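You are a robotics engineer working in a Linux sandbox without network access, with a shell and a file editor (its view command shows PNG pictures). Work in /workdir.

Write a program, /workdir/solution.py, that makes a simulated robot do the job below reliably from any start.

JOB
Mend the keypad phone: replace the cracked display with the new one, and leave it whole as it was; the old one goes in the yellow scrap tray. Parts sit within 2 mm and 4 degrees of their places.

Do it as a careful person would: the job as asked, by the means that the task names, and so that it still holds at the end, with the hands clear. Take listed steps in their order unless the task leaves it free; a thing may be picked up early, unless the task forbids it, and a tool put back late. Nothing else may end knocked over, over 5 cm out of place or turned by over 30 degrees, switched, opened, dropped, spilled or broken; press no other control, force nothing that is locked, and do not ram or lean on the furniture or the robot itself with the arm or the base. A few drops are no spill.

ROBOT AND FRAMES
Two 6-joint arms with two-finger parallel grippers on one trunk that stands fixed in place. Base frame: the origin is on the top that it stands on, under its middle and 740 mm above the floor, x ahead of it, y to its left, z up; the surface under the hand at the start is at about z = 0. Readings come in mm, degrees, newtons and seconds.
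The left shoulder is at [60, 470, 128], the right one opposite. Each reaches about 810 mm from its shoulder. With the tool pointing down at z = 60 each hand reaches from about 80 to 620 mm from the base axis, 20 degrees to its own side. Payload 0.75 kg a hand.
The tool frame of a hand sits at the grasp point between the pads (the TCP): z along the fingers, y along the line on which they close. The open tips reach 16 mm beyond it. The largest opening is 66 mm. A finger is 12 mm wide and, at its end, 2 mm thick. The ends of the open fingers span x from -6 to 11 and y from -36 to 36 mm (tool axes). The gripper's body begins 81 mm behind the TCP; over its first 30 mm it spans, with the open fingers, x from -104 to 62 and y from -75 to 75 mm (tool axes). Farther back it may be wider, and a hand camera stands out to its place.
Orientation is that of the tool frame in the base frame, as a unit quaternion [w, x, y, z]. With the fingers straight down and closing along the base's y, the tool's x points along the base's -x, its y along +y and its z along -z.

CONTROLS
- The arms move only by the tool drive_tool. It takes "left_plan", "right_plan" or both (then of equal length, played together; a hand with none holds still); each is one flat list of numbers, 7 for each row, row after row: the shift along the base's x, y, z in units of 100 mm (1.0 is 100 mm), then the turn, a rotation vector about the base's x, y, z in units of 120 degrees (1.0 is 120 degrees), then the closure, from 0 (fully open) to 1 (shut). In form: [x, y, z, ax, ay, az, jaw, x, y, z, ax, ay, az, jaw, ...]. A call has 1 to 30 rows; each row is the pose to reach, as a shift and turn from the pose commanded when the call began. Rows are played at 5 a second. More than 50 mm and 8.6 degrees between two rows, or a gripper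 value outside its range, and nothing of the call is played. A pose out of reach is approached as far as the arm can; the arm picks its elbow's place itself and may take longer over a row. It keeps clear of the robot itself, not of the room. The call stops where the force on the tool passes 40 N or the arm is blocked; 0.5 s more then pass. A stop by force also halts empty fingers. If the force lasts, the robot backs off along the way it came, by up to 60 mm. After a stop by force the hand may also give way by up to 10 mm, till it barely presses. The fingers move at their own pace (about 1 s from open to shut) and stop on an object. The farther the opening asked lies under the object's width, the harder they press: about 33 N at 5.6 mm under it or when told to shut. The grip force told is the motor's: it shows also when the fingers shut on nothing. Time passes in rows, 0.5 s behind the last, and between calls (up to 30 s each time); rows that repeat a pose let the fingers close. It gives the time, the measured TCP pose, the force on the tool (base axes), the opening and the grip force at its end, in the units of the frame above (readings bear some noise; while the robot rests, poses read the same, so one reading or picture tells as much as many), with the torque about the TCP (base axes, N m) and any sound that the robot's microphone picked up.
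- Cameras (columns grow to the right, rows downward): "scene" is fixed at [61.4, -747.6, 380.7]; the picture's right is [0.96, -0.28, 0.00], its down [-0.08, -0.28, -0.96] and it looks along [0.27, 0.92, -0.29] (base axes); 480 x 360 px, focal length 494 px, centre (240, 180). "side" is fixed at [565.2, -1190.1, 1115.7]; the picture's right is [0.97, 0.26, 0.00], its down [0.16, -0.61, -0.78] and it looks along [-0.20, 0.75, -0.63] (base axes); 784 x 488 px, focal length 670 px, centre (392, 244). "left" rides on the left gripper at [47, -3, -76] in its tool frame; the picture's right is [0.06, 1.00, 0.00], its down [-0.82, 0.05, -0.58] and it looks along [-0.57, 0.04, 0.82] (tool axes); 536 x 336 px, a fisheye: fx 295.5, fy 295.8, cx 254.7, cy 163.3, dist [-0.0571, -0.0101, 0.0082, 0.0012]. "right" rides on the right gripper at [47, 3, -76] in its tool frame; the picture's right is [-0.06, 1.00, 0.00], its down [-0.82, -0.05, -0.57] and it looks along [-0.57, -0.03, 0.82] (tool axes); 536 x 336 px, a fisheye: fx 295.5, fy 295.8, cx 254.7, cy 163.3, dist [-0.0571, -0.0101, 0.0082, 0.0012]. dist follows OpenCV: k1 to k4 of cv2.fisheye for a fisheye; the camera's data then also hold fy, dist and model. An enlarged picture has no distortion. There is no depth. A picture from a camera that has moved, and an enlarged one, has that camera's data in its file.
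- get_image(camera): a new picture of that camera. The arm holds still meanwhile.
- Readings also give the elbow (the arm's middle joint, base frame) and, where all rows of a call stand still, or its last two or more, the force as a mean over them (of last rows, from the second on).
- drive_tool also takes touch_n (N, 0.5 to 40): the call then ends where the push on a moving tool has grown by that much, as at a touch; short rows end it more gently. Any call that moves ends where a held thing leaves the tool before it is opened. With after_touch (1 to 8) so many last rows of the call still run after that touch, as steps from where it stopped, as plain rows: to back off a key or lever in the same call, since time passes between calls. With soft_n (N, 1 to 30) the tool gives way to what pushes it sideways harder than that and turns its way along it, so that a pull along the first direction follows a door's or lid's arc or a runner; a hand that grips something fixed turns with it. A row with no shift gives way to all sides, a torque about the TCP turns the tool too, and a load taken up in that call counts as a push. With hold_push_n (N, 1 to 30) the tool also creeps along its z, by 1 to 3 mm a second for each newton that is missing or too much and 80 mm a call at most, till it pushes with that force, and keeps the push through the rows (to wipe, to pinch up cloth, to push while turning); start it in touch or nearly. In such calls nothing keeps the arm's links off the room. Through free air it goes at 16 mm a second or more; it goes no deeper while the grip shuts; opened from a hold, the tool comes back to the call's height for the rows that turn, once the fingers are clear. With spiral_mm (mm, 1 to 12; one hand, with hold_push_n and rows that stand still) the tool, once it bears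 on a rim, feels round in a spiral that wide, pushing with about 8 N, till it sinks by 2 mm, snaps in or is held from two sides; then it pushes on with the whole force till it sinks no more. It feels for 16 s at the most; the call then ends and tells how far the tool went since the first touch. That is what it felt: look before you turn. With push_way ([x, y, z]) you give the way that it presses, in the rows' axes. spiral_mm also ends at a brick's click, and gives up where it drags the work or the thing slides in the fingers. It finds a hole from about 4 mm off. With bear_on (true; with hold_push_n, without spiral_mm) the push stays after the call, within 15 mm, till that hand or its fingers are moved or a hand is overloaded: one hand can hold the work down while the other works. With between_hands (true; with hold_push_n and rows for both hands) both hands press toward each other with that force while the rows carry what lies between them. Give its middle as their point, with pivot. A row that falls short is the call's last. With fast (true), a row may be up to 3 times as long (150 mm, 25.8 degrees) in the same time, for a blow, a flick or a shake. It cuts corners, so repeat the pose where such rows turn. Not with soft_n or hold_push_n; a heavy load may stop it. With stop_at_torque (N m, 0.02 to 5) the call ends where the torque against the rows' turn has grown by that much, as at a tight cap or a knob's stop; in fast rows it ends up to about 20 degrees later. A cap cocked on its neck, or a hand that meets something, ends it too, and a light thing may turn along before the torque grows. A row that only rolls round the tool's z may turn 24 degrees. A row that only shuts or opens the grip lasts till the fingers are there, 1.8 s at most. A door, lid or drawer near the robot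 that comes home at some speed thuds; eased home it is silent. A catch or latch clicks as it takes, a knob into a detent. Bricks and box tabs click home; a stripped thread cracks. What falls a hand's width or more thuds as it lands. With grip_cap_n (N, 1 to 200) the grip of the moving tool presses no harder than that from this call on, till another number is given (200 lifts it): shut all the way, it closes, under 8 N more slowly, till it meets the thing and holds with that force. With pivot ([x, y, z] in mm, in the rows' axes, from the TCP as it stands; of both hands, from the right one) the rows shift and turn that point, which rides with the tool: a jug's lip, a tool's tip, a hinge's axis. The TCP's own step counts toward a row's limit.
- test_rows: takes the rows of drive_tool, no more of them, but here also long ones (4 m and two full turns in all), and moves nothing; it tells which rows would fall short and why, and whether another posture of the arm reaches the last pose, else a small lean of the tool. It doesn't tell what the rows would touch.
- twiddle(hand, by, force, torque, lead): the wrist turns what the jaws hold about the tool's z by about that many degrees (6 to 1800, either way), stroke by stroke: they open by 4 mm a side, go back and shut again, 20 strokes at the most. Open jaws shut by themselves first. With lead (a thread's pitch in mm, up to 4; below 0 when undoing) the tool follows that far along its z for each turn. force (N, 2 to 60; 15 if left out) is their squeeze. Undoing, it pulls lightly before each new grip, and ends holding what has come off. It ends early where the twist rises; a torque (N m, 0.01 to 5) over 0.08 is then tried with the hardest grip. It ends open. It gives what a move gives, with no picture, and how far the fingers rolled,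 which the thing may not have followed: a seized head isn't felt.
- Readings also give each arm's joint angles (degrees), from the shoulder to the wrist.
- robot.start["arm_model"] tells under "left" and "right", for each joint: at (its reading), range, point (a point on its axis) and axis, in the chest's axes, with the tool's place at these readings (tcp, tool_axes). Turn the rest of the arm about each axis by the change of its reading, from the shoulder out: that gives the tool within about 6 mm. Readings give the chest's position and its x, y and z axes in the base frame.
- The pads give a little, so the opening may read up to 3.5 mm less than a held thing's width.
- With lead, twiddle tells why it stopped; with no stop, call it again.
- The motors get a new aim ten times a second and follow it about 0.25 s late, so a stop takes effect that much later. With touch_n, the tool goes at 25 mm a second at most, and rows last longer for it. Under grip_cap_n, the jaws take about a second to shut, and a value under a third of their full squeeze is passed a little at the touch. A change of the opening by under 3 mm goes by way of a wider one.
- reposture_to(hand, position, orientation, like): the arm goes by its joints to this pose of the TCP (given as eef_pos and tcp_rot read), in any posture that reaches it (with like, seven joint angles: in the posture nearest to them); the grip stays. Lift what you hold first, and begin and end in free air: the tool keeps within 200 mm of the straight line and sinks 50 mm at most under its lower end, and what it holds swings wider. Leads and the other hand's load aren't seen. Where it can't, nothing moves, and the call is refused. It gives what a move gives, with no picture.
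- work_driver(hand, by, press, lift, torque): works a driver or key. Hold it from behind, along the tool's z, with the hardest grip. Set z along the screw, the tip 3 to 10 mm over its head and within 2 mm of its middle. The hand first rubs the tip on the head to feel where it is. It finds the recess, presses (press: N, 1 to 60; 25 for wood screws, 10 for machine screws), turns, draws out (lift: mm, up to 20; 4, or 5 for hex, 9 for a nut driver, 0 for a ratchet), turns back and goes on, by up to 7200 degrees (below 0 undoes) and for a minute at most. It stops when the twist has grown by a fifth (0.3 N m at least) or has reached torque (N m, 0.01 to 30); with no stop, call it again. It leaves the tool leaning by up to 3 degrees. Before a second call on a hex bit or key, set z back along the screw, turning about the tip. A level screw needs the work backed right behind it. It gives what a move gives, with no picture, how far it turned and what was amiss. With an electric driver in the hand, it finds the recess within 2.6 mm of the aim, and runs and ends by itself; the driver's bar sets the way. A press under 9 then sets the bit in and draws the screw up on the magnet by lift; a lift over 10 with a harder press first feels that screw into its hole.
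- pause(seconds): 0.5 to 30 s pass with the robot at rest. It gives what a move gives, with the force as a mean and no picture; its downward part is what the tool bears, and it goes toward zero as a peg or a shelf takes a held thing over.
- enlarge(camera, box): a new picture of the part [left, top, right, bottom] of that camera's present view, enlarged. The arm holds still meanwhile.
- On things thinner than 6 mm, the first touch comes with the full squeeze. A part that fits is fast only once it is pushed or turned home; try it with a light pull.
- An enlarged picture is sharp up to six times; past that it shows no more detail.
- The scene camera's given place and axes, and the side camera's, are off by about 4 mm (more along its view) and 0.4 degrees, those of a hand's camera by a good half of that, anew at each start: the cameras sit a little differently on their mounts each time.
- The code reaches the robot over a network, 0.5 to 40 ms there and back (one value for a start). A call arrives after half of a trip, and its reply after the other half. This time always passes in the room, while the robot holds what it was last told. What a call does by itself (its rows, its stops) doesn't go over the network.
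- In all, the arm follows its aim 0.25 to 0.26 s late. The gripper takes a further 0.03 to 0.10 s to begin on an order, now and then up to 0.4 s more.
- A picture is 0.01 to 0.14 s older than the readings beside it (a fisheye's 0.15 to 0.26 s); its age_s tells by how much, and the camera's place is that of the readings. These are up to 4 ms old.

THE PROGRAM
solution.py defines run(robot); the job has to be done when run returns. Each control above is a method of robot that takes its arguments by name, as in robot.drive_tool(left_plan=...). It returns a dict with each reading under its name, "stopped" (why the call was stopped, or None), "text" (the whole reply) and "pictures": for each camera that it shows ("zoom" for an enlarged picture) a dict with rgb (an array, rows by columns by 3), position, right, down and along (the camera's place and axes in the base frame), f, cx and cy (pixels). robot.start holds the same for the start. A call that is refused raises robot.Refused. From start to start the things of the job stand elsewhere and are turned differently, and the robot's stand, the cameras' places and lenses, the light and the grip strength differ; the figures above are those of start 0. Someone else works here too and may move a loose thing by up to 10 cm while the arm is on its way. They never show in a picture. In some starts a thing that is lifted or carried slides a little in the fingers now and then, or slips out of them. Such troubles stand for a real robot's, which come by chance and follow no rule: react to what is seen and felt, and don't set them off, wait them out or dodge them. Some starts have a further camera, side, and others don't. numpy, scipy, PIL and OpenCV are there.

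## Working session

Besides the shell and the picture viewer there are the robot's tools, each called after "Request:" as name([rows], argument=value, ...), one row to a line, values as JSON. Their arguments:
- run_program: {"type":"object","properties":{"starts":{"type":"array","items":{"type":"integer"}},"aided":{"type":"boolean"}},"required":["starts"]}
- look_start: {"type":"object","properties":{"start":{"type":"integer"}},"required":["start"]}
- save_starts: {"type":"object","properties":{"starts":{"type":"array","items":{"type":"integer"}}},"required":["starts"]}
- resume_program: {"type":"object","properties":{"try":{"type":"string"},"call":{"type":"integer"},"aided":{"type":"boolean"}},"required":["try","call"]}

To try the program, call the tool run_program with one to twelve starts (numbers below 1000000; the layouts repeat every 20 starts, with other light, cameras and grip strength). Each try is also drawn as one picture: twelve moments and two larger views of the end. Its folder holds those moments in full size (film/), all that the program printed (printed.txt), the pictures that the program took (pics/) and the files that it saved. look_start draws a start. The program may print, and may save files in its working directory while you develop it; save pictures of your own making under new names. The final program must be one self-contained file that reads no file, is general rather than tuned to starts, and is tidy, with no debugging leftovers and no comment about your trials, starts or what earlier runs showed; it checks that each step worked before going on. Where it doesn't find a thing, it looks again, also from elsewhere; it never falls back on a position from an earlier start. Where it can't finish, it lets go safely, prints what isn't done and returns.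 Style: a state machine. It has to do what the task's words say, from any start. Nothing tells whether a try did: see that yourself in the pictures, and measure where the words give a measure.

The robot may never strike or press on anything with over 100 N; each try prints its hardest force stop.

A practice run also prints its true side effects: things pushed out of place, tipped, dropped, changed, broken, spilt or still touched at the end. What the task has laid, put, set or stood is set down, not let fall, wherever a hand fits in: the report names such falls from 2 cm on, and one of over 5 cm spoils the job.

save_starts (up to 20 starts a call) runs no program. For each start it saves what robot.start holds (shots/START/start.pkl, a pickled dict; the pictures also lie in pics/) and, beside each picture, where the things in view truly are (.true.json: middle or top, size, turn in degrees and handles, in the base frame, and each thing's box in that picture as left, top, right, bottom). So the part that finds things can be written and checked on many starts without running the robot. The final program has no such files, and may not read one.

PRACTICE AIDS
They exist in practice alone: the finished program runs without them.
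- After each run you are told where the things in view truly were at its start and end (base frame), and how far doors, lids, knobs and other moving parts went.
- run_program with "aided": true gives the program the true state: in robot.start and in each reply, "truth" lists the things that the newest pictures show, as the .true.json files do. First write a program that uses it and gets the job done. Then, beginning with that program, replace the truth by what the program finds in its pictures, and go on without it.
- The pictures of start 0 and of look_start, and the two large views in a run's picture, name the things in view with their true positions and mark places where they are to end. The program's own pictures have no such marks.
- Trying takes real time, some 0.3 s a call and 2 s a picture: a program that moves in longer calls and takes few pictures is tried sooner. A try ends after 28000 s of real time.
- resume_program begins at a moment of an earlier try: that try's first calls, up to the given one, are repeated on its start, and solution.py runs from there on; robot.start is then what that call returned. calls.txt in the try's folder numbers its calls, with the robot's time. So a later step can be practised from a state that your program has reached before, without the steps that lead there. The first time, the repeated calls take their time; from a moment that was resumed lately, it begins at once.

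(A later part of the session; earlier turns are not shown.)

```bash
cd /workdir && cat src/bb_shapes.py src/c_arm.py
```

```text
# ---------------------------------------------------------------------------
# The things of the job. Each frame lies in the middle of the thing's underside,
# with y toward the phone's camera end.
# ---------------------------------------------------------------------------

ANY, LIGHT, DARK = (0, 0, 0), (1, 0, 0), (0, 0, -1)
RED, GREEN, WARM, COOL, GOLD = (1, -1, 0), (0, 1, -1), (1, 0, -1), (-1, 0, 1), (1, 0, -0.3)


class Shape:
    """A thing's edges and the boxes that it fills, its base first.

    mark is the colour step that tells the thing from its like. A part also has a seat on the jig, with
    guides of height rim, and a grip: the usual y and z of the fingertips, and the highest z that holds.
    Parts that are carried as one have pieces: the upper and the lower.
    """

    def __init__(self, name, edges, boxes, mark=None, seat=None, rim=0.0, grip=None, pieces=()):
        self.name, self.edges, self.boxes, self.mark = name, edges, np.array(boxes, float), mark
        self.seat, self.rim, self.grip, self.pieces = seat, rim, grip, pieces
        self.low, self.high = self.boxes[:, 0].min(0), self.boxes[:, 1].max(0)
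        self.width = self.high[0] - self.low[0]
        self.layers = [edges]

    def corners(self, matrix):
        return apply(matrix, [(x, y, z) for x in (self.low[0], self.high[0])
                              for y in (self.low[1], self.high[1]) for z in (self.low[2], self.high[2])])

    def hides(self, eye, points, margin):
        return np.any([behind(eye, points, low - margin, high + margin) for low, high in self.boxes], 0)

    def fills(self, points):
        return np.any([np.all((points > low) & (points < high), -1) for low, high in self.boxes], 0)

    def spans(self, points, margin=0.0):
        """Which points lie over or under the thing."""
        return np.all((points[..., :2] > self.low[:2] - margin) & (points[..., :2] < self.high[:2] + margin), -1)


def fourfold(xs, ys, zs):
    """A box and its mirror images across the x and y axes."""
    return [np.sort([(x * xs[0], y * ys[0], zs[0]), (x * xs[1], y * ys[1], zs[1])], axis=0)
            for x in (1, -1) for y in (1, -1)]


def box(half_width, ys, zs):
    return (-half_width, ys[0], zs[0]), (half_width, ys[1], zs[1])


def make_jig():
    plate = rectangle((-42, 42), (-81.8, 81.8), 6.3, DARK, 7, 2.5, foot=0.3, bevel=1.0)
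    arrow = np.array([(10.2, 78.9, 6.3), (-10.2, 78.9, 6.3), (0, 64.7, 6.3)])
    edges = plate.where(plate.outward[:, 1] < 0.5)
    for start, end in zip(arrow, np.roll(arrow, -1, 0)):
        way = (end - start) / size(end - start)
        edges += line(start + 1.5 * way, end - 1.5 * way, np.cross(way, (0, 0, 1)), WARM)
    for x in (1, -1):
        for y in (1, -1):
            edges += (line((28.35 * x, 50 * y, 24), (28.35 * x, 59.5 * y, 24), (x, 0, 0), LIGHT, 1.3)
                      + line((18 * x, 60.3 * y, 24), (27.5 * x, 60.3 * y, 24), (0, y, 0), LIGHT, 1.3)
                      + line((26.3 * x, 49.05 * y, 24), (27.7 * x, 49.05 * y, 24), (0, -y, 0), LIGHT, 0.6))
    return Shape("jig", edges, [box(24, (-56, 56), (20, 22)), box(28.4, (49, 60.3), (6, 20)),
                                box(28.4, (-60.3, -49), (6, 20))], WARM)


def make_display(name, dot):
    tab = rectangle((-11, 11), (-22, -14.05), 4, WARM, spacing=1.2)
    edges = (rectangle((-17.5, 17.5), (-22, 22), 4, ANY, 1.5) + tab.where(tab.outward[:, 1] > -0.5)
             + arc((-9, 14, 4), 5, dot, spacing=1.0))
    return Shape(name, edges, [box(17.5, (-22, 22), (0, 4))], dot, flat(0, 26, 22), 1.7, (0, 1.0, 2.2))


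def make_board():
    edges = (rectangle((-20.4, 20.4), (-49.9, 49.9), 1.2, GREEN, 1.9, foot=0)
             + rectangle((-11.7, 11.7), (20.05, 41.75), 5.9, LIGHT)
             + arc((0, 30.9, 6.2), 3.95, (-1, 0, 0), spacing=1.3))
    return Shape("circuit board", edges, [box(20.5, (-50, 50), (0, 1.2)), box(11.7, (20, 42), (0, 6))],
                 None, flat(0, 0, 26), 3.0, (-12, -1.5, 0.8))


def make_frame():
    edges = (rectangle((-20.4, 20.4), (-32, 32), 1.3, ANY, 1.9, foot=0)
             + rectangle((-7, 7), (27.1, 31.7), 4.4, GOLD, spacing=1.0))
    return Shape("battery frame", edges, [box(20.5, (-32, 32), (0, 1.3)), box(19.8, (-30, 27), (0, 4.2))],
                 GOLD, flat(0, -17.6, 27.2), 1.8, (0, 1.7, 2.8))


def make_battery():
    band = rectangle((-17, 17), (19.85, 25.8), 5, COOL, 1.0, 1.3)
    edges = (rectangle((-17, 17), (-25.8, 19.85), 5, LIGHT, 1.5)
             + band.where((band.outward[:, 1] > -0.5) & (np.abs(band.points[:, 0]) > 7)))
    return Shape("battery", edges, [box(17, (-26, 26), (0, 5))], COOL, flat(0, -19.6, 28.6), 2.8, (0, 2.6, 3.6))


def make_cover():
    edges = (rectangle((-24.05, 24.05), (-56.05, 56.05), 13.9, RED, 7.5, 2, foot=0.5, bevel=0.75)
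             + arc((0, 30.9, 13.9), 6.05, (-1, 1, 0), spacing=1.3))
    return Shape("battery cover", edges, [box(24, (-56, 56), (0, 14))], (-1, 1, 0), flat(0, 0, 22), 6.5,
                 (0, 5.0, 9.0))


def pile(name, upper, lower, uncovered):
    """Two parts that are carried as one; uncovered tells which edges of the lower one stay in view."""
    on_top = inverse(lower.seat) @ upper.seat
    shape = Shape(name, lower.edges.where(uncovered) + upper.edges.placed(on_top),
                  [*lower.boxes, *apply(on_top, upper.boxes)], None, lower.seat, lower.rim, lower.grip,
                  (upper, lower))
    shape.layers = [lower.edges.where(uncovered)] + [edges.placed(on_top) for edges in upper.layers]
    return shape


JIG, COVER, BOARD, FRAME, BATTERY = make_jig(), make_cover(), make_board(), make_frame(), make_battery()
OLD, NEW = make_display("cracked display", RED), make_display("new display", (-1, 1, 0))
PACK = pile("frame with battery", BATTERY, FRAME, FRAME.edges.step.any(1))
STACK = pile("board with frame and battery", PACK, BOARD, BOARD.edges.points[:, 1] > 16)
TRAY = Shape("scrap tray", rectangle((-50, 50), (-65, 65), 24, WARM, 12, 3, foot=0, bevel=1.0),
             [box(50, (-65, 65), (0, 4))] + fourfold((46, 50), (0, 65), (0, 24))
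             + fourfold((0, 50), (61, 65), (0, 24)))
FITTINGS = Shape("plate, keypad and guides", None,
                 [box(42, (-82, 82), (0, 6.3)), box(17.5, (-48, -2), (22, 26))]
                 + fourfold((18, 28.4), (49, 60.3), (20, 24)) + fourfold((16, 23), (44, 52), (22, 29)))


# ---------------------------------------------------------------------------
# One arm: its joints, their friction, and the camera on its hand
# ---------------------------------------------------------------------------

JOINTS = [0, 1, 3, 4, 5, 6]
USUAL_POSTURE = (55.0, 10.0, 100.0, 0.0, 70.0, -10.0)
OPENING = 66.0
TIP = np.array([4.2, 0.0, 16.0])
NEAR_VIEW, WIDE_VIEW = (105, 0, 405, 300), (70, 0, 440, 336)


class Trouble(Exception):
    """Something that keeps the present step from being finished."""


def hand(x, y, z):
    """The tool's pose with its fingertips at this point, closing along x, the camera toward +y."""
    return pose((x, y, z), [[0, 1, 0], [1, 0, 0], [0, 0, -1]]) @ pose(-TIP)


def finger_edges(opening):
    sides = []
    for side in (1, -1):
        def at(x, y, z):
            return x, side * (opening / 2 + y), z
        sides.append(line(at(8.0, 0, 16), at(0.5, 0, 16), (0, 0, 1), DARK, 1.0)
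                     + line(at(-2.5, 0.26, 12), at(-19.0, 5.0, -34), (-1, 0, 0), DARK, 2.0)
                     + line(at(9.3, 3.4, 12.5), at(14.4, 14.05, -12), (1, 0, 0), DARK, 1.8))
    return sides[0] + sides[1]


def finger_bodies(opening):
    corners = np.array([(9.3, 0, 16), (-1.1, 0, 16), (8.6, 2, 16), (-23, 6.1, -45),
                        (-23, 120, -45), (19, 120, -33), (18.8, 23.2, -33)])
    return [(corners + (0, opening / 2, 0)) * (1, side, 1) for side in (1, -1)]


class Arm:
    """Drives the joints so that they come to rest where they are wanted, despite their friction.

    A joint that moved last in the direction s rests at its aim + sag - s * slack; both are learnt
    from every move through free air.
    """

    def __init__(self, robot, side):
        self.robot, self.side = robot, side
        model, chest = robot.start["arm_model"][side], np.array(robot.start["chest position"], float)
        self.zero = np.array(model["at"], float)[JOINTS]
        self.limits = np.array(model["range"], float)[JOINTS]
        self.pivots = np.array(model["point"], float)[JOINTS] + chest
        self.axes = np.array(model["axis"], float)[JOINTS]
        self.axes /= np.linalg.norm(self.axes, axis=1)[:, None]
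        self.home = pose(model["tcp"] + chest, Rotation.from_matrix(np.array(model["tool_axes"]).T).as_matrix())
        self.sounds = []
        self.take(robot.start)
        self.aim, self.jaw = self.q.copy(), 0.0
        self.friction = np.c_[np.zeros(6), (0.32, 0.78, 0.3, 0.08, 0.04, 0.35)]
        self.doubt = np.tile(np.diag((1.0, 0.01)), (6, 1, 1))
        self.mount = inverse(self.read) @ Picture(robot.start["pictures"][side]).camera
        self.error = np.zeros(6)

    def take(self, reply):
        w, x, y, z = reply[self.side + "_tcp_rot"]
        self.read = pose(reply[self.side + "_eef_pos"], Rotation.from_quat((x, y, z, w)).as_matrix())
        self.q = self.joints_for(self.read, np.array(reply[self.side + "_joint angles"], float)[JOINTS])[0]
        self.force = np.array(reply[self.side + "_contact_force"], float)
        self.opening = float(reply[self.side + "_gripper_width"])
        self.stopped = reply.get("stopped")
        self.listen(reply)

    def listen(self, reply):
        for heard in re.findall(r"heard:(.*)", reply.get("text", "")):
            self.sounds += re.findall(r"[a-z]+", heard)

    @property
    def tool(self):
        """Where the tool is believed to be: the reading, corrected by what the camera last saw."""
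        return moved(self.read, self.error)

    @property
    def camera(self):
        return self.tool @ self.mount

    def forward(self, q):
        chain, axes, pivots = np.eye(4), [], []
        for axis, pivot, spin in zip(self.axes, self.pivots, turn(self.axes * (q - self.zero)[:, None])):
            axes.append(chain[:3, :3] @ axis)
            pivots.append(apply(chain, pivot))
            chain = chain @ pose(pivot - spin @ pivot, spin)
        tool = chain @ self.home
        return tool, np.c_[np.radians(np.cross(axes, tool[:3, 3] - pivots)), axes].T

    def joints_for(self, target, q):
        """The joints nearest q that give the tool this reading, and whether that posture is allowed.

        The elbow stays bent, and the upper arm does not lean back into the room behind the shoulder.
        """
        q, lean = np.array(q, float), min(q[1] - 0.2, -15.0)
        for _ in range(40):
            tool, slopes = self.forward(q)
            miss = gap(tool, target)
            if np.abs(miss).max() < 1e-3:
                inside = np.all(q > self.limits[:, 0] + 3) and np.all(q < self.limits[:, 1] - 3)
                return q, bool(inside and q[1] > lean and q[2] > 22)
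            step = np.linalg.solve(slopes.T @ slopes + 1e-4 * np.eye(6), slopes.T @ miss)
            q += step * min(1.0, 15 / np.abs(step).max())
        return q, False

    def reaches(self, target):
        """Whether the tool can be there, with the gripper's body clear of the trunk."""
        ends = apply(target, [(62, 0, -76), (0, 0, 0), (-104, 0, -81)])
        clear = np.all((np.hypot(ends[:, 0], ends[:, 1]) > 58) & (ends[:, 0] > 0))
        return bool(clear) and self.joints_for(moved(target, -self.error), USUAL_POSTURE)[1]

    def play(self, aims, **options):
        """Plays joint aims as rows, dividing steps too long for one; tells whether all were played."""
        fine, last = [], self.aim
        for aim in aims:
            step = gap(self.forward(last)[0], self.forward(aim)[0])
            count = int(max(size(step[:3]) / 42, size(step[3:]) / 7.5)) + 1
            fine += list(np.linspace(last, aim, count + 1)[1:])
            last = aim
        for first in range(0, len(fine), 30):
            start = self.forward(self.aim)[0]
            rows = [np.r_[gap(start, self.forward(aim)[0]) / ([100] * 3 + [120] * 3), self.jaw]
                    for aim in fine[first:first + 30]]
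            self.take(self.robot.drive_tool(**{self.side + "_plan": np.concatenate(rows).tolist()}, **options))
            self.aim = fine[first + len(rows) - 1]
            if self.stopped:
                self.aim = self.q - self.friction[:, 0]
                self.doubt[:, 0, 0] = 1.0
                return False
        return True

    def learn(self, directions):
        for joint in np.flatnonzero(directions):
            row, doubt = np.array([1.0, -directions[joint]]), self.doubt[joint] + np.diag((0.001, 0.0001))
            surprise = self.q[joint] - self.aim[joint] - row @ self.friction[joint]
            doubt[0, 0] += 0.1 * max(surprise ** 2 - 0.25, 0)
            gain = doubt @ row / (row @ doubt @ row + 0.04)
            self.friction[joint] += gain * surprise
            self.doubt[joint] = doubt - np.outer(gain, row @ doubt)
        self.friction[:, 1] = np.maximum(self.friction[:, 1], 0)

    def go(self, *targets, pace=25.0, free=True, **options):
        """Moves the tool straight from target to target, pace mm a row, and slowly at the end."""
        path, here, travel = [self.q], self.read, 0.0
        for target in targets:
            goal = moved(target, -self.error)
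            step = gap(here, goal)
            length = max(size(step[:3]), 4 * size(step[3:]), 1e-6)
            easing = [left for left in (12.0, 6.0, 3.0, 1.5, 0.5)
                      if left < min(length / 2, pace) and target is targets[-1]] + [0.0]
            count = int((length - easing[0]) / pace) + 1
            for mark in np.r_[np.linspace(0, length - easing[0], count + 1)[1:], length - np.array(easing[1:])]:
                q, reached = self.joints_for(moved(here, step * mark / length), path[-1])
                if not reached:
                    raise Trouble("a place is out of the arm's reach")
                path.append(q)
            here, travel = goal, travel + length
        sag, slack = self.friction.T
        aims, anchor, directions = [], path[0], np.zeros(6)
        for q in path[1:]:
            going = np.abs(q - anchor) > 0.07
            directions = np.where(going, np.sign(q - anchor), directions)
            anchor = np.where(going, q, anchor)
            aims.append(q - sag + directions * slack)
        done = self.play(aims + aims[-1:] * 2, **options)
        if done and free:
            self.doubt[:, 0, 0] += (travel / 400) ** 2
            self.learn(directions * ((path[-1] - path[0]) * directions > 0.3))
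        return done

    def rest(self):
        """Sets the aim where the joints stand, so that they press no longer."""
        self.play([self.q - self.friction[:, 0]] * 2)

    def set_jaw(self, opening, **options):
        self.jaw = float(np.clip(1 - opening / OPENING, 0, 1))
        self.play([self.aim] * 3, **options)

    def photo(self, view=NEAR_VIEW, fingers=True):
        """An enlarged picture from the hand, with the fingers marked as covering."""
        reply = self.robot.enlarge(camera=self.side, box=list(view))
        self.listen(reply)
        picture = Picture(reply["pictures"]["zoom"])
        if fingers:
            picture.cover([apply(inverse(self.mount), body) for body in finger_bodies(self.opening)], 3)
        return picture

    def find_mount(self):
        """Finds where the camera truly sits on the hand, from the outline of the fingers."""
        result = search(self.photo((100, 30, 410, 336), False), finger_edges(self.opening), inverse(self.mount),
                        (5, 5, 5, 0.3, 0.3, 0.3), x=(9, 1), y=(9, 1), z=(10, 2))
        if result.share > 0.6:
            self.mount = inverse(result.seen)
        return result.share > 0.6
```

```bash
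cd /workdir && cat src/d_bench.py
```

```text
# ---------------------------------------------------------------------------
# What is known of the bench
# ---------------------------------------------------------------------------

HALF_TURN = flat(yaw=180)
LAYBY = 105.0


def tip_of(tool):
    return apply(tool, TIP)


def heading(tool):
    """The hand's yaw, counted so that the wrist's stop is never passed."""
    return wrap(yaw_of(tool @ inverse(hand(0, 0, 0))) - 25) + 25


def facing(place):
    """The half turn, or none, with which the wrist can line the hand up with a thing."""
    return np.eye(4) if -100 < heading(place @ hand(0, 0, 0)) < 150 else HALF_TURN


def level(place):
    return flat(*place[:3, 3], yaw_of(place))


def misfit(shape, place, goal):
    """How far the corners of a thing lie beside and above those of its goal, at the most."""
    miss = shape.corners(inverse(goal) @ place) - shape.corners(np.eye(4))
    return float(np.abs(miss[::2, :2]).max()), float(miss[::2, 2].max())


def hues(view):
    view = cv2.GaussianBlur(view, (0, 0), 0.8)
    return view / (view.sum(-1, keepdims=True) + 1)


class Bench:
    """Keeps the poses of the things, and measures them and the hand with the hand's camera."""

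    def __init__(self, arm):
        self.arm = arm
        self.places = {}
        self.held, self.in_hand = None, None
        self.table_points, self.table_taken = None, None

    def seat_of(self, part):
        return self.places[JIG] @ part.seat

    def on_jig(self, place):
        """The middle of a thing at this place, in the jig's frame."""
        return apply(inverse(self.places[JIG]), place[:3, 3])

    def visible(self, shape, place):
        """The edges of a thing at this place that no other thing hides."""
        eye = self.arm.camera[:3, 3]
        points = apply(place, shape.edges.seen_from(apply(inverse(place), eye))) + (0, 0, 0.5)
        hidden = np.zeros(len(points), bool)
        for other, back in ((other, inverse(at)) for other, at in self.places.items()):
            if other is JIG or (other is not shape and (shape is JIG or other is self.held)):
                hidden |= other.hides(apply(back, eye), apply(back, points), np.array((0.6, 0.6, 0)))
        return shape.edges.where(~hidden) if (~hidden).sum() > 20 else shape.edges

    def measure(self, picture, shape, place, sigma, blur=2.5, **spans):
        """The fit of a thing near this place, with the pose that it gives; spans widen the search."""
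        seen, edges = inverse(self.arm.camera) @ place, self.visible(shape, place)
        if spans:
            result = search(picture, edges, seen, sigma, blur, **spans)
        else:
            result = fit(picture, edges, seen, seen, sigma)
        marked = result.visible & np.all(edges.step == (shape.mark or np.nan), axis=1)
        result.marks = int(result.hits[marked].sum())
        if result.marks < 0.4 * marked.sum() - 3:
            result.found, result.share = 0, 0.0
        return result, self.arm.camera @ result.seen

    def look(self, view=NEAR_VIEW):
        """Takes a picture, and from it corrects the poses of the held part and of the hand."""
        arm, picture = self.arm, self.arm.photo(view)
        if self.held:
            self.places[self.held] = arm.tool @ self.in_hand
            result, place = self.measure(picture, self.held, self.places[self.held], (0.5, 3, 2, 3, 0.7, 0.7))
            if result.share < 0.7:
                wide = self.measure(picture, self.held, self.places[self.held], (0.5, 3, 3, 4, 1, 1),
                                    y=(12, 0.75), z=(8, 1), rx=(24, 3))
                result, place = max((result, place), wide, key=lambda pair: pair[0].found)
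            if result.share > 0.5:
                self.in_hand, self.places[self.held] = inverse(arm.tool) @ place, place
        jig = self.places.get(JIG)
        if jig is not None and np.all(np.abs(tip_of(inverse(jig) @ arm.tool) - (0, 15, 0)) < (75, 80, 125)):
            result, _ = self.measure(picture, JIG, jig, (2, 2, 2, 0.7, 0.7, 0.7), x=(5, 0.5), y=(3, 0.5))
            if result.share < 0.7:
                result, _ = self.measure(picture, JIG, jig, (3, 3, 3, 1, 1, 1), 3.5, x=(14, 1), y=(14, 1), rz=(3, 1))
            if result.share > 0.6 and result.found > 40:
                arm.error = gap(arm.read, jig @ inverse(result.seen) @ inverse(arm.mount))
                if self.held:
                    self.places[self.held] = arm.tool @ self.in_hand
        return picture

    def confirm(self, picture, shape):
        """Finds a thing again near its last place; tells whether it is there."""
        result, place = self.measure(picture, shape, self.places[shape], (4, 4, 3, 2, 2, 3))
        if result.share < 0.8:
            _, rough = self.measure(picture, shape, self.places[shape], (4, 4, 5, 4, 4, 3), 3.0,
                                    x=(16, 1), y=(16, 1), z=(4, 4), rz=(10, 2.5))
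            wide = self.measure(picture, shape, rough, (4, 4, 5, 4, 4, 3))
            result, place = max((result, place), wide, key=lambda pair: pair[0].found)
        if result.share > 0.62 and result.found > 30:
            self.places[shape] = place
            return True
        return False

    def is_whole(self, picture, shape):
        """Whether the layers of a pile still lie on one another as they do in the phone."""
        seen, shifts = inverse(self.arm.camera) @ self.places[shape], []
        for edges in shape.layers:
            result = fit(picture, edges, seen, seen, (3, 3, 0.3, 0.3, 0.3, 2))
            if result.share < 0.4:
                return False
            shifts.append(apply(inverse(seen) @ result.seen, edges.points)[:, :2] - edges.points[:, :2])
        return np.ptp(np.concatenate(shifts), axis=0).max() < 1.2

    def spot(self, picture, shape, planes, radius):
        """Looks for a thing that lies on or near one of the planes; tells whether it was found."""
        camera, sway = self.arm.camera, 1.5 if shape in (JIG, TRAY) else 10.0
        guesses = [guess for plane in planes
                   for guess in hunt(picture, shape.edges, inverse(camera) @ plane, radius, 4)]
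        results = []
        for _, seen in sorted(guesses, key=lambda guess: -guess[0])[:6]:
            for place in (camera @ seen, camera @ seen @ HALF_TURN):
                _, place = self.measure(picture, shape, place, (8, 8, 12, sway, sway, 4), 2.5,
                                        x=(4, 1), y=(4, 1), z=(8, 4), rz=(4, 2))
                result, place = self.measure(picture, shape, place, (8, 8, 12, sway, sway, 4))
                if result.share > 0.6 and -15 < place[2, 3] < 45 and (result.marks > 6 or not shape.mark):
                    results.append((result.found * result.share, len(results), place))
        if not results or max(results)[0] < 0.3 * len(shape.edges.points):
            return False
        self.places[shape] = level(max(results)[2]) if shape in (JIG, TRAY) else max(results)[2]
        return True

    def lies_on(self, upper, lower):
        """Whether one thing reaches over the base of another."""
        (x0, y0, _), (x1, y1, top) = upper.boxes[0]
        points = [(x, y, top) for x in np.linspace(x0, x1, 9) for y in np.linspace(y0, y1, 19)]
        points = apply(inverse(self.places[lower]) @ self.places[upper], points)
        over = points[lower.spans(points)]
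        return len(over) > 0 and over[:, 2].mean() > lower.boxes[0, 1, 2]

    def floor(self, part, place, y, inner, outer):
        """The lowest z in the part's frame that fingertips reach, at this y and between these half openings."""
        x, side, along, z = np.meshgrid(np.arange(inner, outer + 12), (1, -1), np.arange(-11.0, 12, 2),
                                        np.arange(-6, 26, 0.5), indexing="ij")
        points = apply(place, np.stack([x * side, y + along, z], -1))
        solid = points[..., 2] < 0
        for other, at in [*self.places.items(), (FITTINGS, self.places[JIG])]:
            if other is not part:
                solid |= other.fills(apply(inverse(at), points))
        taper = np.maximum(np.maximum((x - outer - 2) / 0.43, (np.abs(along) - 6) / 0.3), 0)
        return float(np.max(z + 0.25 - taper, where=solid, initial=-6.0))

    def map_table(self, picture):
        """Notes where the table round the jig is bare (0) and where it is taken (1)."""
        result, _ = self.measure(picture, JIG, self.places[JIG], (4, 4, 4, 0.5, 0.5, 1), 2.0,
                                 x=(16, 1.5), y=(16, 1.5), z=(8, 4))
        seen = result.seen if result.share > 0.5 else inverse(self.arm.camera) @ self.places[JIG]
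        self.table_points, view, shown = plan_view(picture, seen, 190, 3.0)
        hue = hues(view)
        usual = np.median(hue[shown & (self.table_points[..., 1] > -80)], axis=0)
        if self.table_taken is None:
            self.table_taken = np.full(shown.shape, 0.005)
        self.table_taken[shown] = (np.linalg.norm(hue - usual, axis=-1) > 0.1)[shown]

    def free_place(self, part):
        """A place beside the jig, crosswise to it, where the table is bare and the hand can work."""
        taken, points = self.table_taken.copy(), apply(self.places[JIG], self.table_points)
        for shape, place in self.places.items():
            if shape is not part:
                taken[shape.spans(apply(inverse(place), points), 2)] = 1
        offers = []
        for x in (-LAYBY, LAYBY):
            for y in range(-70, 141, 10):
                place = self.places[JIG] @ flat(x, y, 0, 90)
                under = part.spans(apply(inverse(place), points), np.array((10, 1)))
                tools = [place @ hand(10, part.grip[0] - 10, 0), place @ hand(-10, part.high[1] - 18, 60)]
                if all(self.arm.reaches(tool) for tool in tools):
                    best_y = 70 if part is COVER else 0
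                    offers.append((abs(y - best_y) + 20 * (x > 0) + 8000 * taken[under].mean(), len(offers), place))
        if not offers or min(offers)[0] > 800:
            raise Trouble("there is no free place for the " + part.name)
        return min(offers)[2]

    def is_over_tray(self, picture):
        """Whether the tray's yellow floor shows on all sides of the held part."""
        below = flat(*self.places[self.held][:2, 3], 4)
        picture.cover([self.held.corners(inverse(self.arm.camera) @ self.places[self.held])], 4)
        points, view, shown = plan_view(picture, inverse(self.arm.camera) @ below, 30, 2.0)
        hue = hues(view)[shown & (np.linalg.norm(points, axis=-1) < 30)]
        return len(hue) == 0 or np.mean(hue[:, 0] > hue[:, 2] + 0.1) > 0.9
```

```bash
cd /workdir && cat src/e_job.py
```

```text
# ---------------------------------------------------------------------------
# The job: a state machine that carries one part after another to its goal
# ---------------------------------------------------------------------------

ASIDE, SCRAP, HOME = "aside", "scrap", "home"
CATCHES = {STACK: 1, PACK: 1, FRAME: 1, COVER: 2}
CLEAR_HEIGHT, GRIP_FORCE, SETBACKS = 58.0, 30.0, 14
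LOOKOUTS = [(300, 290, 190), (270, 160, 190), (360, 400, 170), (390, 250, 170), (190, 190, 170),
            (330, 80, 150), (190, 70, 150)]


class Job:
    """Each state is a method that returns the next state."""

    def __init__(self, robot):
        self.robot, self.arm = robot, Arm(robot, "left")
        self.bench = Bench(self.arm)
        self.places = self.bench.places
        self.to_fit, self.fitted = [NEW, STACK, COVER], []
        self.scrapped, self.tray_checked = False, False
        self.lost, self.loose_on_top = {}, []
        self.part, self.purpose, self.goal = None, None, None
        self.catches, self.setbacks, self.misfits = 2, 0, 0

    def run(self):
        state = self.make_room
        while state:
            try:
                state = state()
            except (Trouble, self.robot.Refused) as trouble:
                print("Setback:", trouble)
                self.setbacks += 1
                state = self.recover if self.setbacks <= SETBACKS else self.give_up

    # Moves

    def move(self, *targets, **options):
        arm, part = self.arm, self.bench.held
        done = arm.go(*targets, **options)
        if part and not self.grips(part):
            self.lost[part], self.bench.held = arm.tool @ self.bench.in_hand, None
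            del self.places[part]
            raise Trouble("the %s left the fingers" % part.name)
        if not done:
            raise Trouble("the arm was stopped: %s" % arm.stopped)

    def grips(self, part):
        return -3.6 < self.arm.opening - part.width < 1.0

    def rise(self, height):
        """Lifts the fingertips straight up to this height, unless they are there."""
        if tip_of(self.arm.tool)[2] < height - 3:
            self.move(raised(self.arm.tool, height - tip_of(self.arm.tool)[2]), pace=8, free=False)

    def cross(self, *targets, pace=25.0):
        """Goes through the targets, turning the wrist the way round that its stops allow."""
        swing = heading(targets[0]) - heading(self.arm.tool)
        if abs(swing) > 150:
            self.move(moved(self.arm.tool, np.array((0, 0, 0, 0, 0, swing / 2))), pace=pace)
        self.move(*targets, pace=pace)

    def travel(self, target, height=CLEAR_HEIGHT, pace=28.0):
        """Goes up, across with the fingertips no lower than this, and down to the target."""
        step = gap(self.arm.tool, target)
        if size(step[:2]) > 5 or abs(step[5]) > 10:
            self.rise(height)
            if tip_of(target)[2] < height - 3:
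                self.cross(raised(target, height - tip_of(target)[2]), pace=pace)
        self.cross(target, pace=pace)

    def way_to(self, goal):
        """The places on the way of the held part, which crosses the jig's edge along its length.

        Should it slip there, it tips over its end, and its sides stay free for the fingers.
        """
        here, there = (self.bench.on_jig(place) for place in (self.places[self.part], goal))
        sides = [0 if JIG.spans(point) else int(np.sign(point[0])) for point in (here, there)]
        if self.part in (OLD, NEW):
            stations = [flat(0, 105)] if sides.count(0) == 1 else []
        elif sides[0] != sides[1]:
            stations = [flat(side * LAYBY, 0, 0, 90) for side in dict.fromkeys((sides[0], 0, sides[1]))]
        else:
            stations = []
        return [self.places[JIG] @ station for station in stations] + [goal]

    def carry(self, goal):
        """Carries the held part, just clear of the phone, to above its goal."""
        bench, height = self.bench, 36.0 if self.part in (OLD, NEW) else 41.0
        lowest = self.part.corners(self.places[self.part])[:, 2].min()
        way = [level(self.places[self.part])] + self.way_to(goal)
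        tools = [flat(*place[:2, 3], height, yaw_of(place)) @ inverse(bench.in_hand) for place in way]
        if tilt_of(self.places[self.part]) > 5:
            self.move(raised(self.arm.tool, max(18 - lowest, 1)), pace=5, free=False)
        self.move(tools[0], pace=8, free=False)
        self.cross(*tools[1:], pace=22)

    def touch_down(self, target, depths=(4, 7, 10)):
        """Aims ever deeper under the target until the hand stays behind."""
        for depth in depths:
            self.move(target @ flat(z=depth), pace=3, free=False)
            if offset(target, self.arm.tool)[2] < depth - 3:
                break

    def release(self):
        part, self.bench.held = self.bench.held, None
        self.places[part] = self.arm.tool @ self.bench.in_hand
        self.arm.set_jaw(part.width + (9 if part in (OLD, NEW) else 14))
        self.move(raised(self.arm.tool, 25), pace=5, free=False)

    def put_down(self):
        """Lowers what is between the fingers onto whatever is under it, and lets go."""
        arm, part = self.arm, self.bench.held
        if part:
            self.lost[part], self.bench.held = arm.tool @ self.bench.in_hand, None
            del self.places[part]
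        self.touch_down(arm.tool, range(4, int(tip_of(arm.tool)[2]) + 12, 4))
        arm.rest()
        arm.set_jaw(arm.opening + 8)

    # Finding things

    def view(self, shape):
        """Goes where the hand's camera has the thing in full view, and takes a picture."""
        place = level(self.places[shape])
        if shape is TRAY:
            place = flat(*place[:3, 3])
        height = max(shape.high[2] + 32, CLEAR_HEIGHT - place[2, 3])
        tools = [place @ facing(place) @ hand(0, y, height + up)
                 for y, up in ((shape.high[1] - 18, 0), (shape.high[1] - 35, 30), (0, 45))]
        self.travel(next((tool for tool in tools if self.arm.reaches(tool)), tools[0]))
        return self.bench.look()

    def seek_near(self, shape, last):
        """Looks round the place where a thing last was; it may have fallen there and lie aslant."""
        spin = level(last) @ facing(last)
        for along, back, yaw in ((0, 45, 0), (0, 35, -90), (-60, 45, 0), (60, 45, 0), (0, 35, 90)):
            centre = flat(*apply(spin, (0, along, 0))[:2], 0, yaw_of(spin))
            tool = centre @ flat(yaw=yaw) @ hand(0, back, 100)
            if self.arm.reaches(tool) and -100 < heading(tool) < 150:
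                self.travel(tool)
                planes = [raised(centre, z) for z in (1, 14, 27)]
                planes += [raised(centre, z) @ pose(axes=turn((pitch, 0, 0)))
                           for z in (0, 14, 28) for pitch in (-22, 22, -45, 45)]
                if self.bench.spot(self.bench.look(WIDE_VIEW), shape, planes[:1 if shape is TRAY else None], 60):
                    return True
        return False

    def seek(self, shape):
        """Looks for a thing: first round where it last was, then from one lookout after another."""
        last = self.places.pop(shape, self.lost.get(shape))
        if last is not None:
            self.lost[shape] = last
        self.arm.set_jaw(OPENING)
        found = last is not None and self.seek_near(shape, last)
        for x, y, z in LOOKOUTS:
            if not found:
                self.travel(hand(x, y, z), 100, 35)
                planes = [flat(x, y - 90, floor) for floor in ((0,) if shape in (JIG, TRAY) else (2, 18))]
                found = self.bench.spot(self.bench.look(WIDE_VIEW), shape, planes, 0.6 * z + 55)
        if not found:
            raise Trouble("the %s was not found" % shape.name)
        self.lost.pop(shape, None)

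    def measure(self, shape):
        """Measures a thing from close by; tells whether it lies, whole, about where it was expected."""
        for _ in range(3):
            before, picture = self.places[shape], self.view(shape)
            if not self.bench.confirm(picture, shape):
                return False
            if misfit(shape, self.places[shape], before)[0] < 8:
                break
        return not shape.pieces or self.bench.is_whole(picture, shape)

    def locate(self, shape):
        """Measures a thing, seeking it if it is not where it was; tells whether it is still in one piece."""
        if shape in self.places and self.measure(shape):
            return True
        if not shape.pieces:
            self.seek(shape)
            if not self.measure(shape):
                self.lost[shape] = self.places.pop(shape)
                raise Trouble("the %s could not be measured" % shape.name)
            return True
        last = self.lost[shape] = self.places.pop(shape, self.lost.get(shape))
        self.lost[BATTERY] = last @ inverse(shape.seat) @ BATTERY.seat
        try:
            self.locate(BATTERY)
        finally:
            self.lost.pop(BATTERY, None)
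        del self.lost[shape]
        self.places[shape] = self.places.pop(BATTERY) @ inverse(BATTERY.seat) @ shape.seat
        whole = self.measure(shape)
        while not whole:
            shape = self.split(shape)
            if not shape.pieces or self.measure(shape):
                break
        return whole

    def split(self, shape):
        """From now on the pieces of a pile are handled singly; the upper one is to be lifted off first."""
        upper, lower = shape.pieces
        index = self.to_fit.index(shape)
        self.to_fit[index:index + 1] = [lower, upper]
        self.lost[lower] = self.places.pop(shape)
        self.places[upper] = self.lost[lower] @ inverse(shape.seat) @ upper.seat
        self.loose_on_top = [upper]
        return upper

    # Judging

    def is_fast(self):
        """Whether the catch of the present part, if it has one, was heard to take."""
        while self.arm.sounds:
            self.catches = np.clip(self.catches + {"snap": 1, "pop": -1}.get(self.arm.sounds.pop(0), 0), 0, 2)
        return self.catches >= CATCHES.get(self.part, 0)

    def has_arrived(self):
        place = self.places[self.part]
        if self.purpose == SCRAP:
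            middle = apply(inverse(self.places[TRAY]), place[:3, 3])
            return bool(TRAY.spans(middle, -12)) and middle[2] < 16
        beside, above = misfit(self.part, place, self.goal)
        return self.purpose == HOME and beside < 1.3 and above < 1.3

    def topmost(self, thing):
        """The part that has to be lifted first to lay this thing free, or else the thing itself."""
        for _ in self.to_fit:
            thing = next((part for part in reversed(self.to_fit) if part is not thing and part in self.places
                          and thing in self.places and self.bench.lies_on(part, thing)), thing)
        return thing

    def choose_grip(self, part, place):
        """The y and z for the fingertips, and whether they rest there on what lies under the part."""
        usual, height, highest = part.grip
        half, offers = part.width / 2, []
        for y in usual + np.array((0, 6, -6, 12, -12, 18, -18))[:7 if part.high[1] > 30 else 5]:
            swept = self.bench.floor(part, place, y, half - 0.5, half + 4.5)
            offers.append((20 * max(swept - height, 0) + 200 * (swept > highest) + abs(y - usual), y, swept))
            if swept < height:
                break
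        _, y, swept = min(offers)
        floor = self.bench.floor(part, place, y, half + 4, half + 4.5)
        if part in (OLD, NEW, BOARD, STACK) and floor > max(height - 2.2, swept - 0.6):
            return y, min(floor, highest), True
        return y, np.clip(swept + 0.8, height, highest - 0.6), False

    # States

    def make_room(self):
        other = Arm(self.robot, "right")
        other.go(pose((320, -330, 250), other.read[:3, :3]), pace=35)
        return self.find_jig

    def find_jig(self):
        arm, places = self.arm, self.places
        places.clear()
        arm.set_jaw(OPENING)
        for lookout in LOOKOUTS:
            self.travel(hand(*lookout), 100, 35)
            if arm.find_mount():
                break
        self.seek(JIG)
        for _ in range(2):
            places[COVER] = self.bench.seat_of(COVER)
            self.travel(places[JIG] @ hand(0, 62, 90))
            if not self.bench.confirm(arm.photo(), JIG):
                raise Trouble("the jig could not be measured")
            seen = inverse(arm.camera) @ places[JIG]
            places[JIG] = flat(*places[JIG][:2, 3], 0, yaw_of(places[JIG]))
            arm.error = gap(arm.read, places[JIG] @ inverse(seen) @ inverse(arm.mount))
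        places.update({part: self.bench.seat_of(part) for part in (OLD, STACK, COVER)})
        return self.plan

    def plan(self):
        """Chooses the next part and its purpose: what lies in the way is laid aside first."""
        if not self.to_fit and self.scrapped:
            if self.tray_checked:
                return self.withdraw
            self.scrapped, self.tray_checked = False, True
        missing = [part for part in (*reversed(self.to_fit), OLD) if part in self.lost]
        if missing and not self.loose_on_top:
            self.locate(missing[0])
            return self.plan
        wanted = self.to_fit[0] if self.scrapped else OLD
        in_the_way = self.loose_on_top + [part for part in reversed(self.to_fit) if part is not wanted
                                          and part in self.places and self.bench.lies_on(part, JIG)]
        self.part = self.topmost(in_the_way[0] if in_the_way else wanted)
        self.purpose = ASIDE if self.part is not wanted or in_the_way else HOME if self.scrapped else SCRAP
        return self.find_goal

    def find_goal(self):
        bench = self.bench
        self.arm.set_jaw(OPENING)
        if self.purpose == ASIDE:
            side = -1
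            for _ in range(2):
                self.travel(self.places[JIG] @ hand(45 * side, 135, 190))
                bench.map_table(bench.look((30, 0, 480, 336)))
                self.goal = bench.free_place(self.part)
                if bench.on_jig(self.goal)[0] * side > 0:
                    break
                side = -side
        elif self.purpose == SCRAP:
            self.locate(TRAY)
            self.goal = flat(*self.places[TRAY][:2, 3], 4, yaw_of(self.places[JIG]))
        else:
            self.goal = bench.seat_of(self.part)
        return self.find_part

    def find_part(self):
        if not self.locate(self.part):
            return self.plan
        return self.finish if self.has_arrived() else self.pick

    def pick(self):
        arm, bench, part = self.arm, self.bench, self.part
        spin = facing(self.places[part])
        y, z, _ = self.choose_grip(part, self.places[part] @ spin)
        arm.set_jaw(part.width + 9)
        self.travel(self.places[part] @ spin @ hand(0, y, z + 15))
        if not bench.confirm(bench.look(), part):
            raise Trouble("the %s is no longer where it was" % part.name)
        place = self.places[part] @ spin
        y, z, on_floor = self.choose_grip(part, place)
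        for attempt in range(10):
            if on_floor:
                self.touch_down(place @ hand(0, y, z))
            else:
                self.move(place @ hand(0, y, z), pace=4)
            miss = tip_of(inverse(place) @ arm.tool) - (0, y, z)
            if np.all(np.abs(miss) < np.array((1.6, 3.0, 1.6 if on_floor else 0.6)) + 0.12 * attempt):
                break
            self.move(place @ hand(0, y, z + 12), pace=4, free=False)
        else:
            raise Trouble("the fingers did not get down beside the " + part.name)
        arm.set_jaw(0, grip_cap_n=GRIP_FORCE)
        if not self.grips(part):
            raise Trouble("the fingers did not close on the " + part.name)
        bench.held, bench.in_hand = part, inverse(hand(0, y + miss[1], z + miss[2])) @ spin
        self.move(raised(arm.tool, 20 if part is COVER else 14), pace=3, free=False)
        bench.look()
        if part in CATCHES and self.is_fast():
            self.catches = CATCHES[part] - 1
        if self.purpose == HOME and spin is HALF_TURN:
            self.purpose, self.goal = ASIDE, bench.free_place(part)
        return self.fit_in if self.purpose == HOME else self.lay

    def lay(self):
        if self.purpose == SCRAP and heading(self.goal @ inverse(self.bench.in_hand)) > 150:
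            self.goal = self.goal @ HALF_TURN
        self.carry(self.goal)
        picture = self.bench.look()
        if self.purpose == SCRAP and not self.bench.is_over_tray(picture):
            raise Trouble("the tray is no longer where it was")
        target = self.goal @ inverse(self.bench.in_hand)
        self.move(raised(target, 12), pace=8)
        self.touch_down(target)
        self.arm.rest()
        self.release()
        self.loose_on_top = [part for part in self.loose_on_top if part is not self.part]
        return self.check

    def fit_in(self):
        """Sets the part on its guides and, pressing lightly, slides it toward the seat until it sinks in."""
        bench, part = self.bench, self.part
        self.carry(self.goal)
        for _ in range(5):
            self.move(raised(self.goal, part.rim + 6.5) @ inverse(bench.in_hand), pace=4)
            bench.look()
            seated, trim = self.goal @ inverse(bench.in_hand), np.array((0, 0, part.rim - 3.0, 0, 0, 0))
            for _ in range(4 if part is NEW else 7):
                self.move(moved(seated, trim), pace=2, free=False)
                bench.look()
                beside, above = misfit(part, self.places[part], self.goal)
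                if beside < 0.8 and above < 2.0 or max(beside, above) < 1.0 or part in CATCHES and self.is_fast():
                    return self.push
                miss = gap(self.goal, self.places[part])
                trim = np.clip(trim - 0.8 * miss * (1, 1, 0, 0, 0, 1), -4, 4)
                trim[2] = miss[2] - 4
            self.move(raised(self.goal, part.rim + 16) @ inverse(bench.in_hand), pace=4, free=False)
        self.misfits += 1
        raise Trouble("the %s did not go into its seat" % part.name)

    def push(self):
        """Pushes straight down, harder and harder, until the catch takes, and lets go."""
        start = self.arm.tool
        for depth in (6, 10, 14):
            if not self.is_fast():
                self.move(raised(start, -depth), pace=3, free=False)
        self.release()
        return self.check

    def press(self):
        """Presses the seated part home with shut fingers."""
        part = self.part
        top = self.goal @ hand(0, part.grip[0], 1.3 if part is FRAME else part.high[2])
        self.arm.set_jaw(0, grip_cap_n=10)
        self.travel(raised(top, 10))
        for depth in (5, 10, 16, 22):
            if not self.is_fast():
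                self.move(raised(top, -depth), pace=3, free=False)
        self.move(raised(top, 25), pace=5, free=False)
        if self.is_fast():
            return self.check
        print("Setback: the catch of the %s did not take" % part.name)
        self.setbacks, self.misfits = self.setbacks + 1, self.misfits + 1
        self.loose_on_top = [part]
        return self.plan if self.setbacks <= SETBACKS else self.give_up

    def check(self):
        self.arm.set_jaw(OPENING)
        if not self.locate(self.part):
            return self.plan
        if self.has_arrived():
            return self.finish
        if self.purpose == ASIDE:
            return self.doubt if self.misfits > 1 else self.plan
        self.misfits += self.purpose == HOME
        raise Trouble("the %s does not lie in its place" % self.part.name)

    def finish(self):
        if not self.is_fast():
            return self.press
        if self.purpose == SCRAP:
            self.scrapped = True
        else:
            self.fitted.append(self.to_fit.pop(0))
        self.misfits = 0
        return self.plan

    def doubt(self):
        """A part would not go in: a pile is taken apart, and the part under it is looked at again."""
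        self.misfits = 0
        if self.part.pieces:
            self.split(self.part)
        if self.fitted:
            self.to_fit.insert(0, self.fitted.pop())
        return self.plan

    def recover(self):
        """Lays aside what the hand still holds, or else gets the fingers clear; then plans afresh."""
        arm = self.arm
        if self.bench.held and self.purpose != ASIDE:
            self.purpose, self.goal = ASIDE, self.bench.free_place(self.part)
            self.move(raised(arm.tool, 8), pace=4, free=False)
            self.bench.look()
            return self.lay
        if arm.jaw == 1 and arm.opening > 3:
            self.put_down()
        self.rise(CLEAR_HEIGHT)
        return self.plan if self.part else self.find_jig

    def give_up(self):
        if not self.scrapped:
            print("Not done: the cracked display is not known to be in the scrap tray.")
        for part in self.to_fit:
            print("Not done: the %s is not fitted." % part.name)
        try:
            if self.arm.jaw == 1 and self.arm.opening > 3:
                self.put_down()
            self.withdraw()
        except (Trouble, self.robot.Refused) as trouble:
            print("The hand could not be withdrawn:", trouble)

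    def withdraw(self):
        self.rise(140)


def run(robot):
    Job(robot).run()
```

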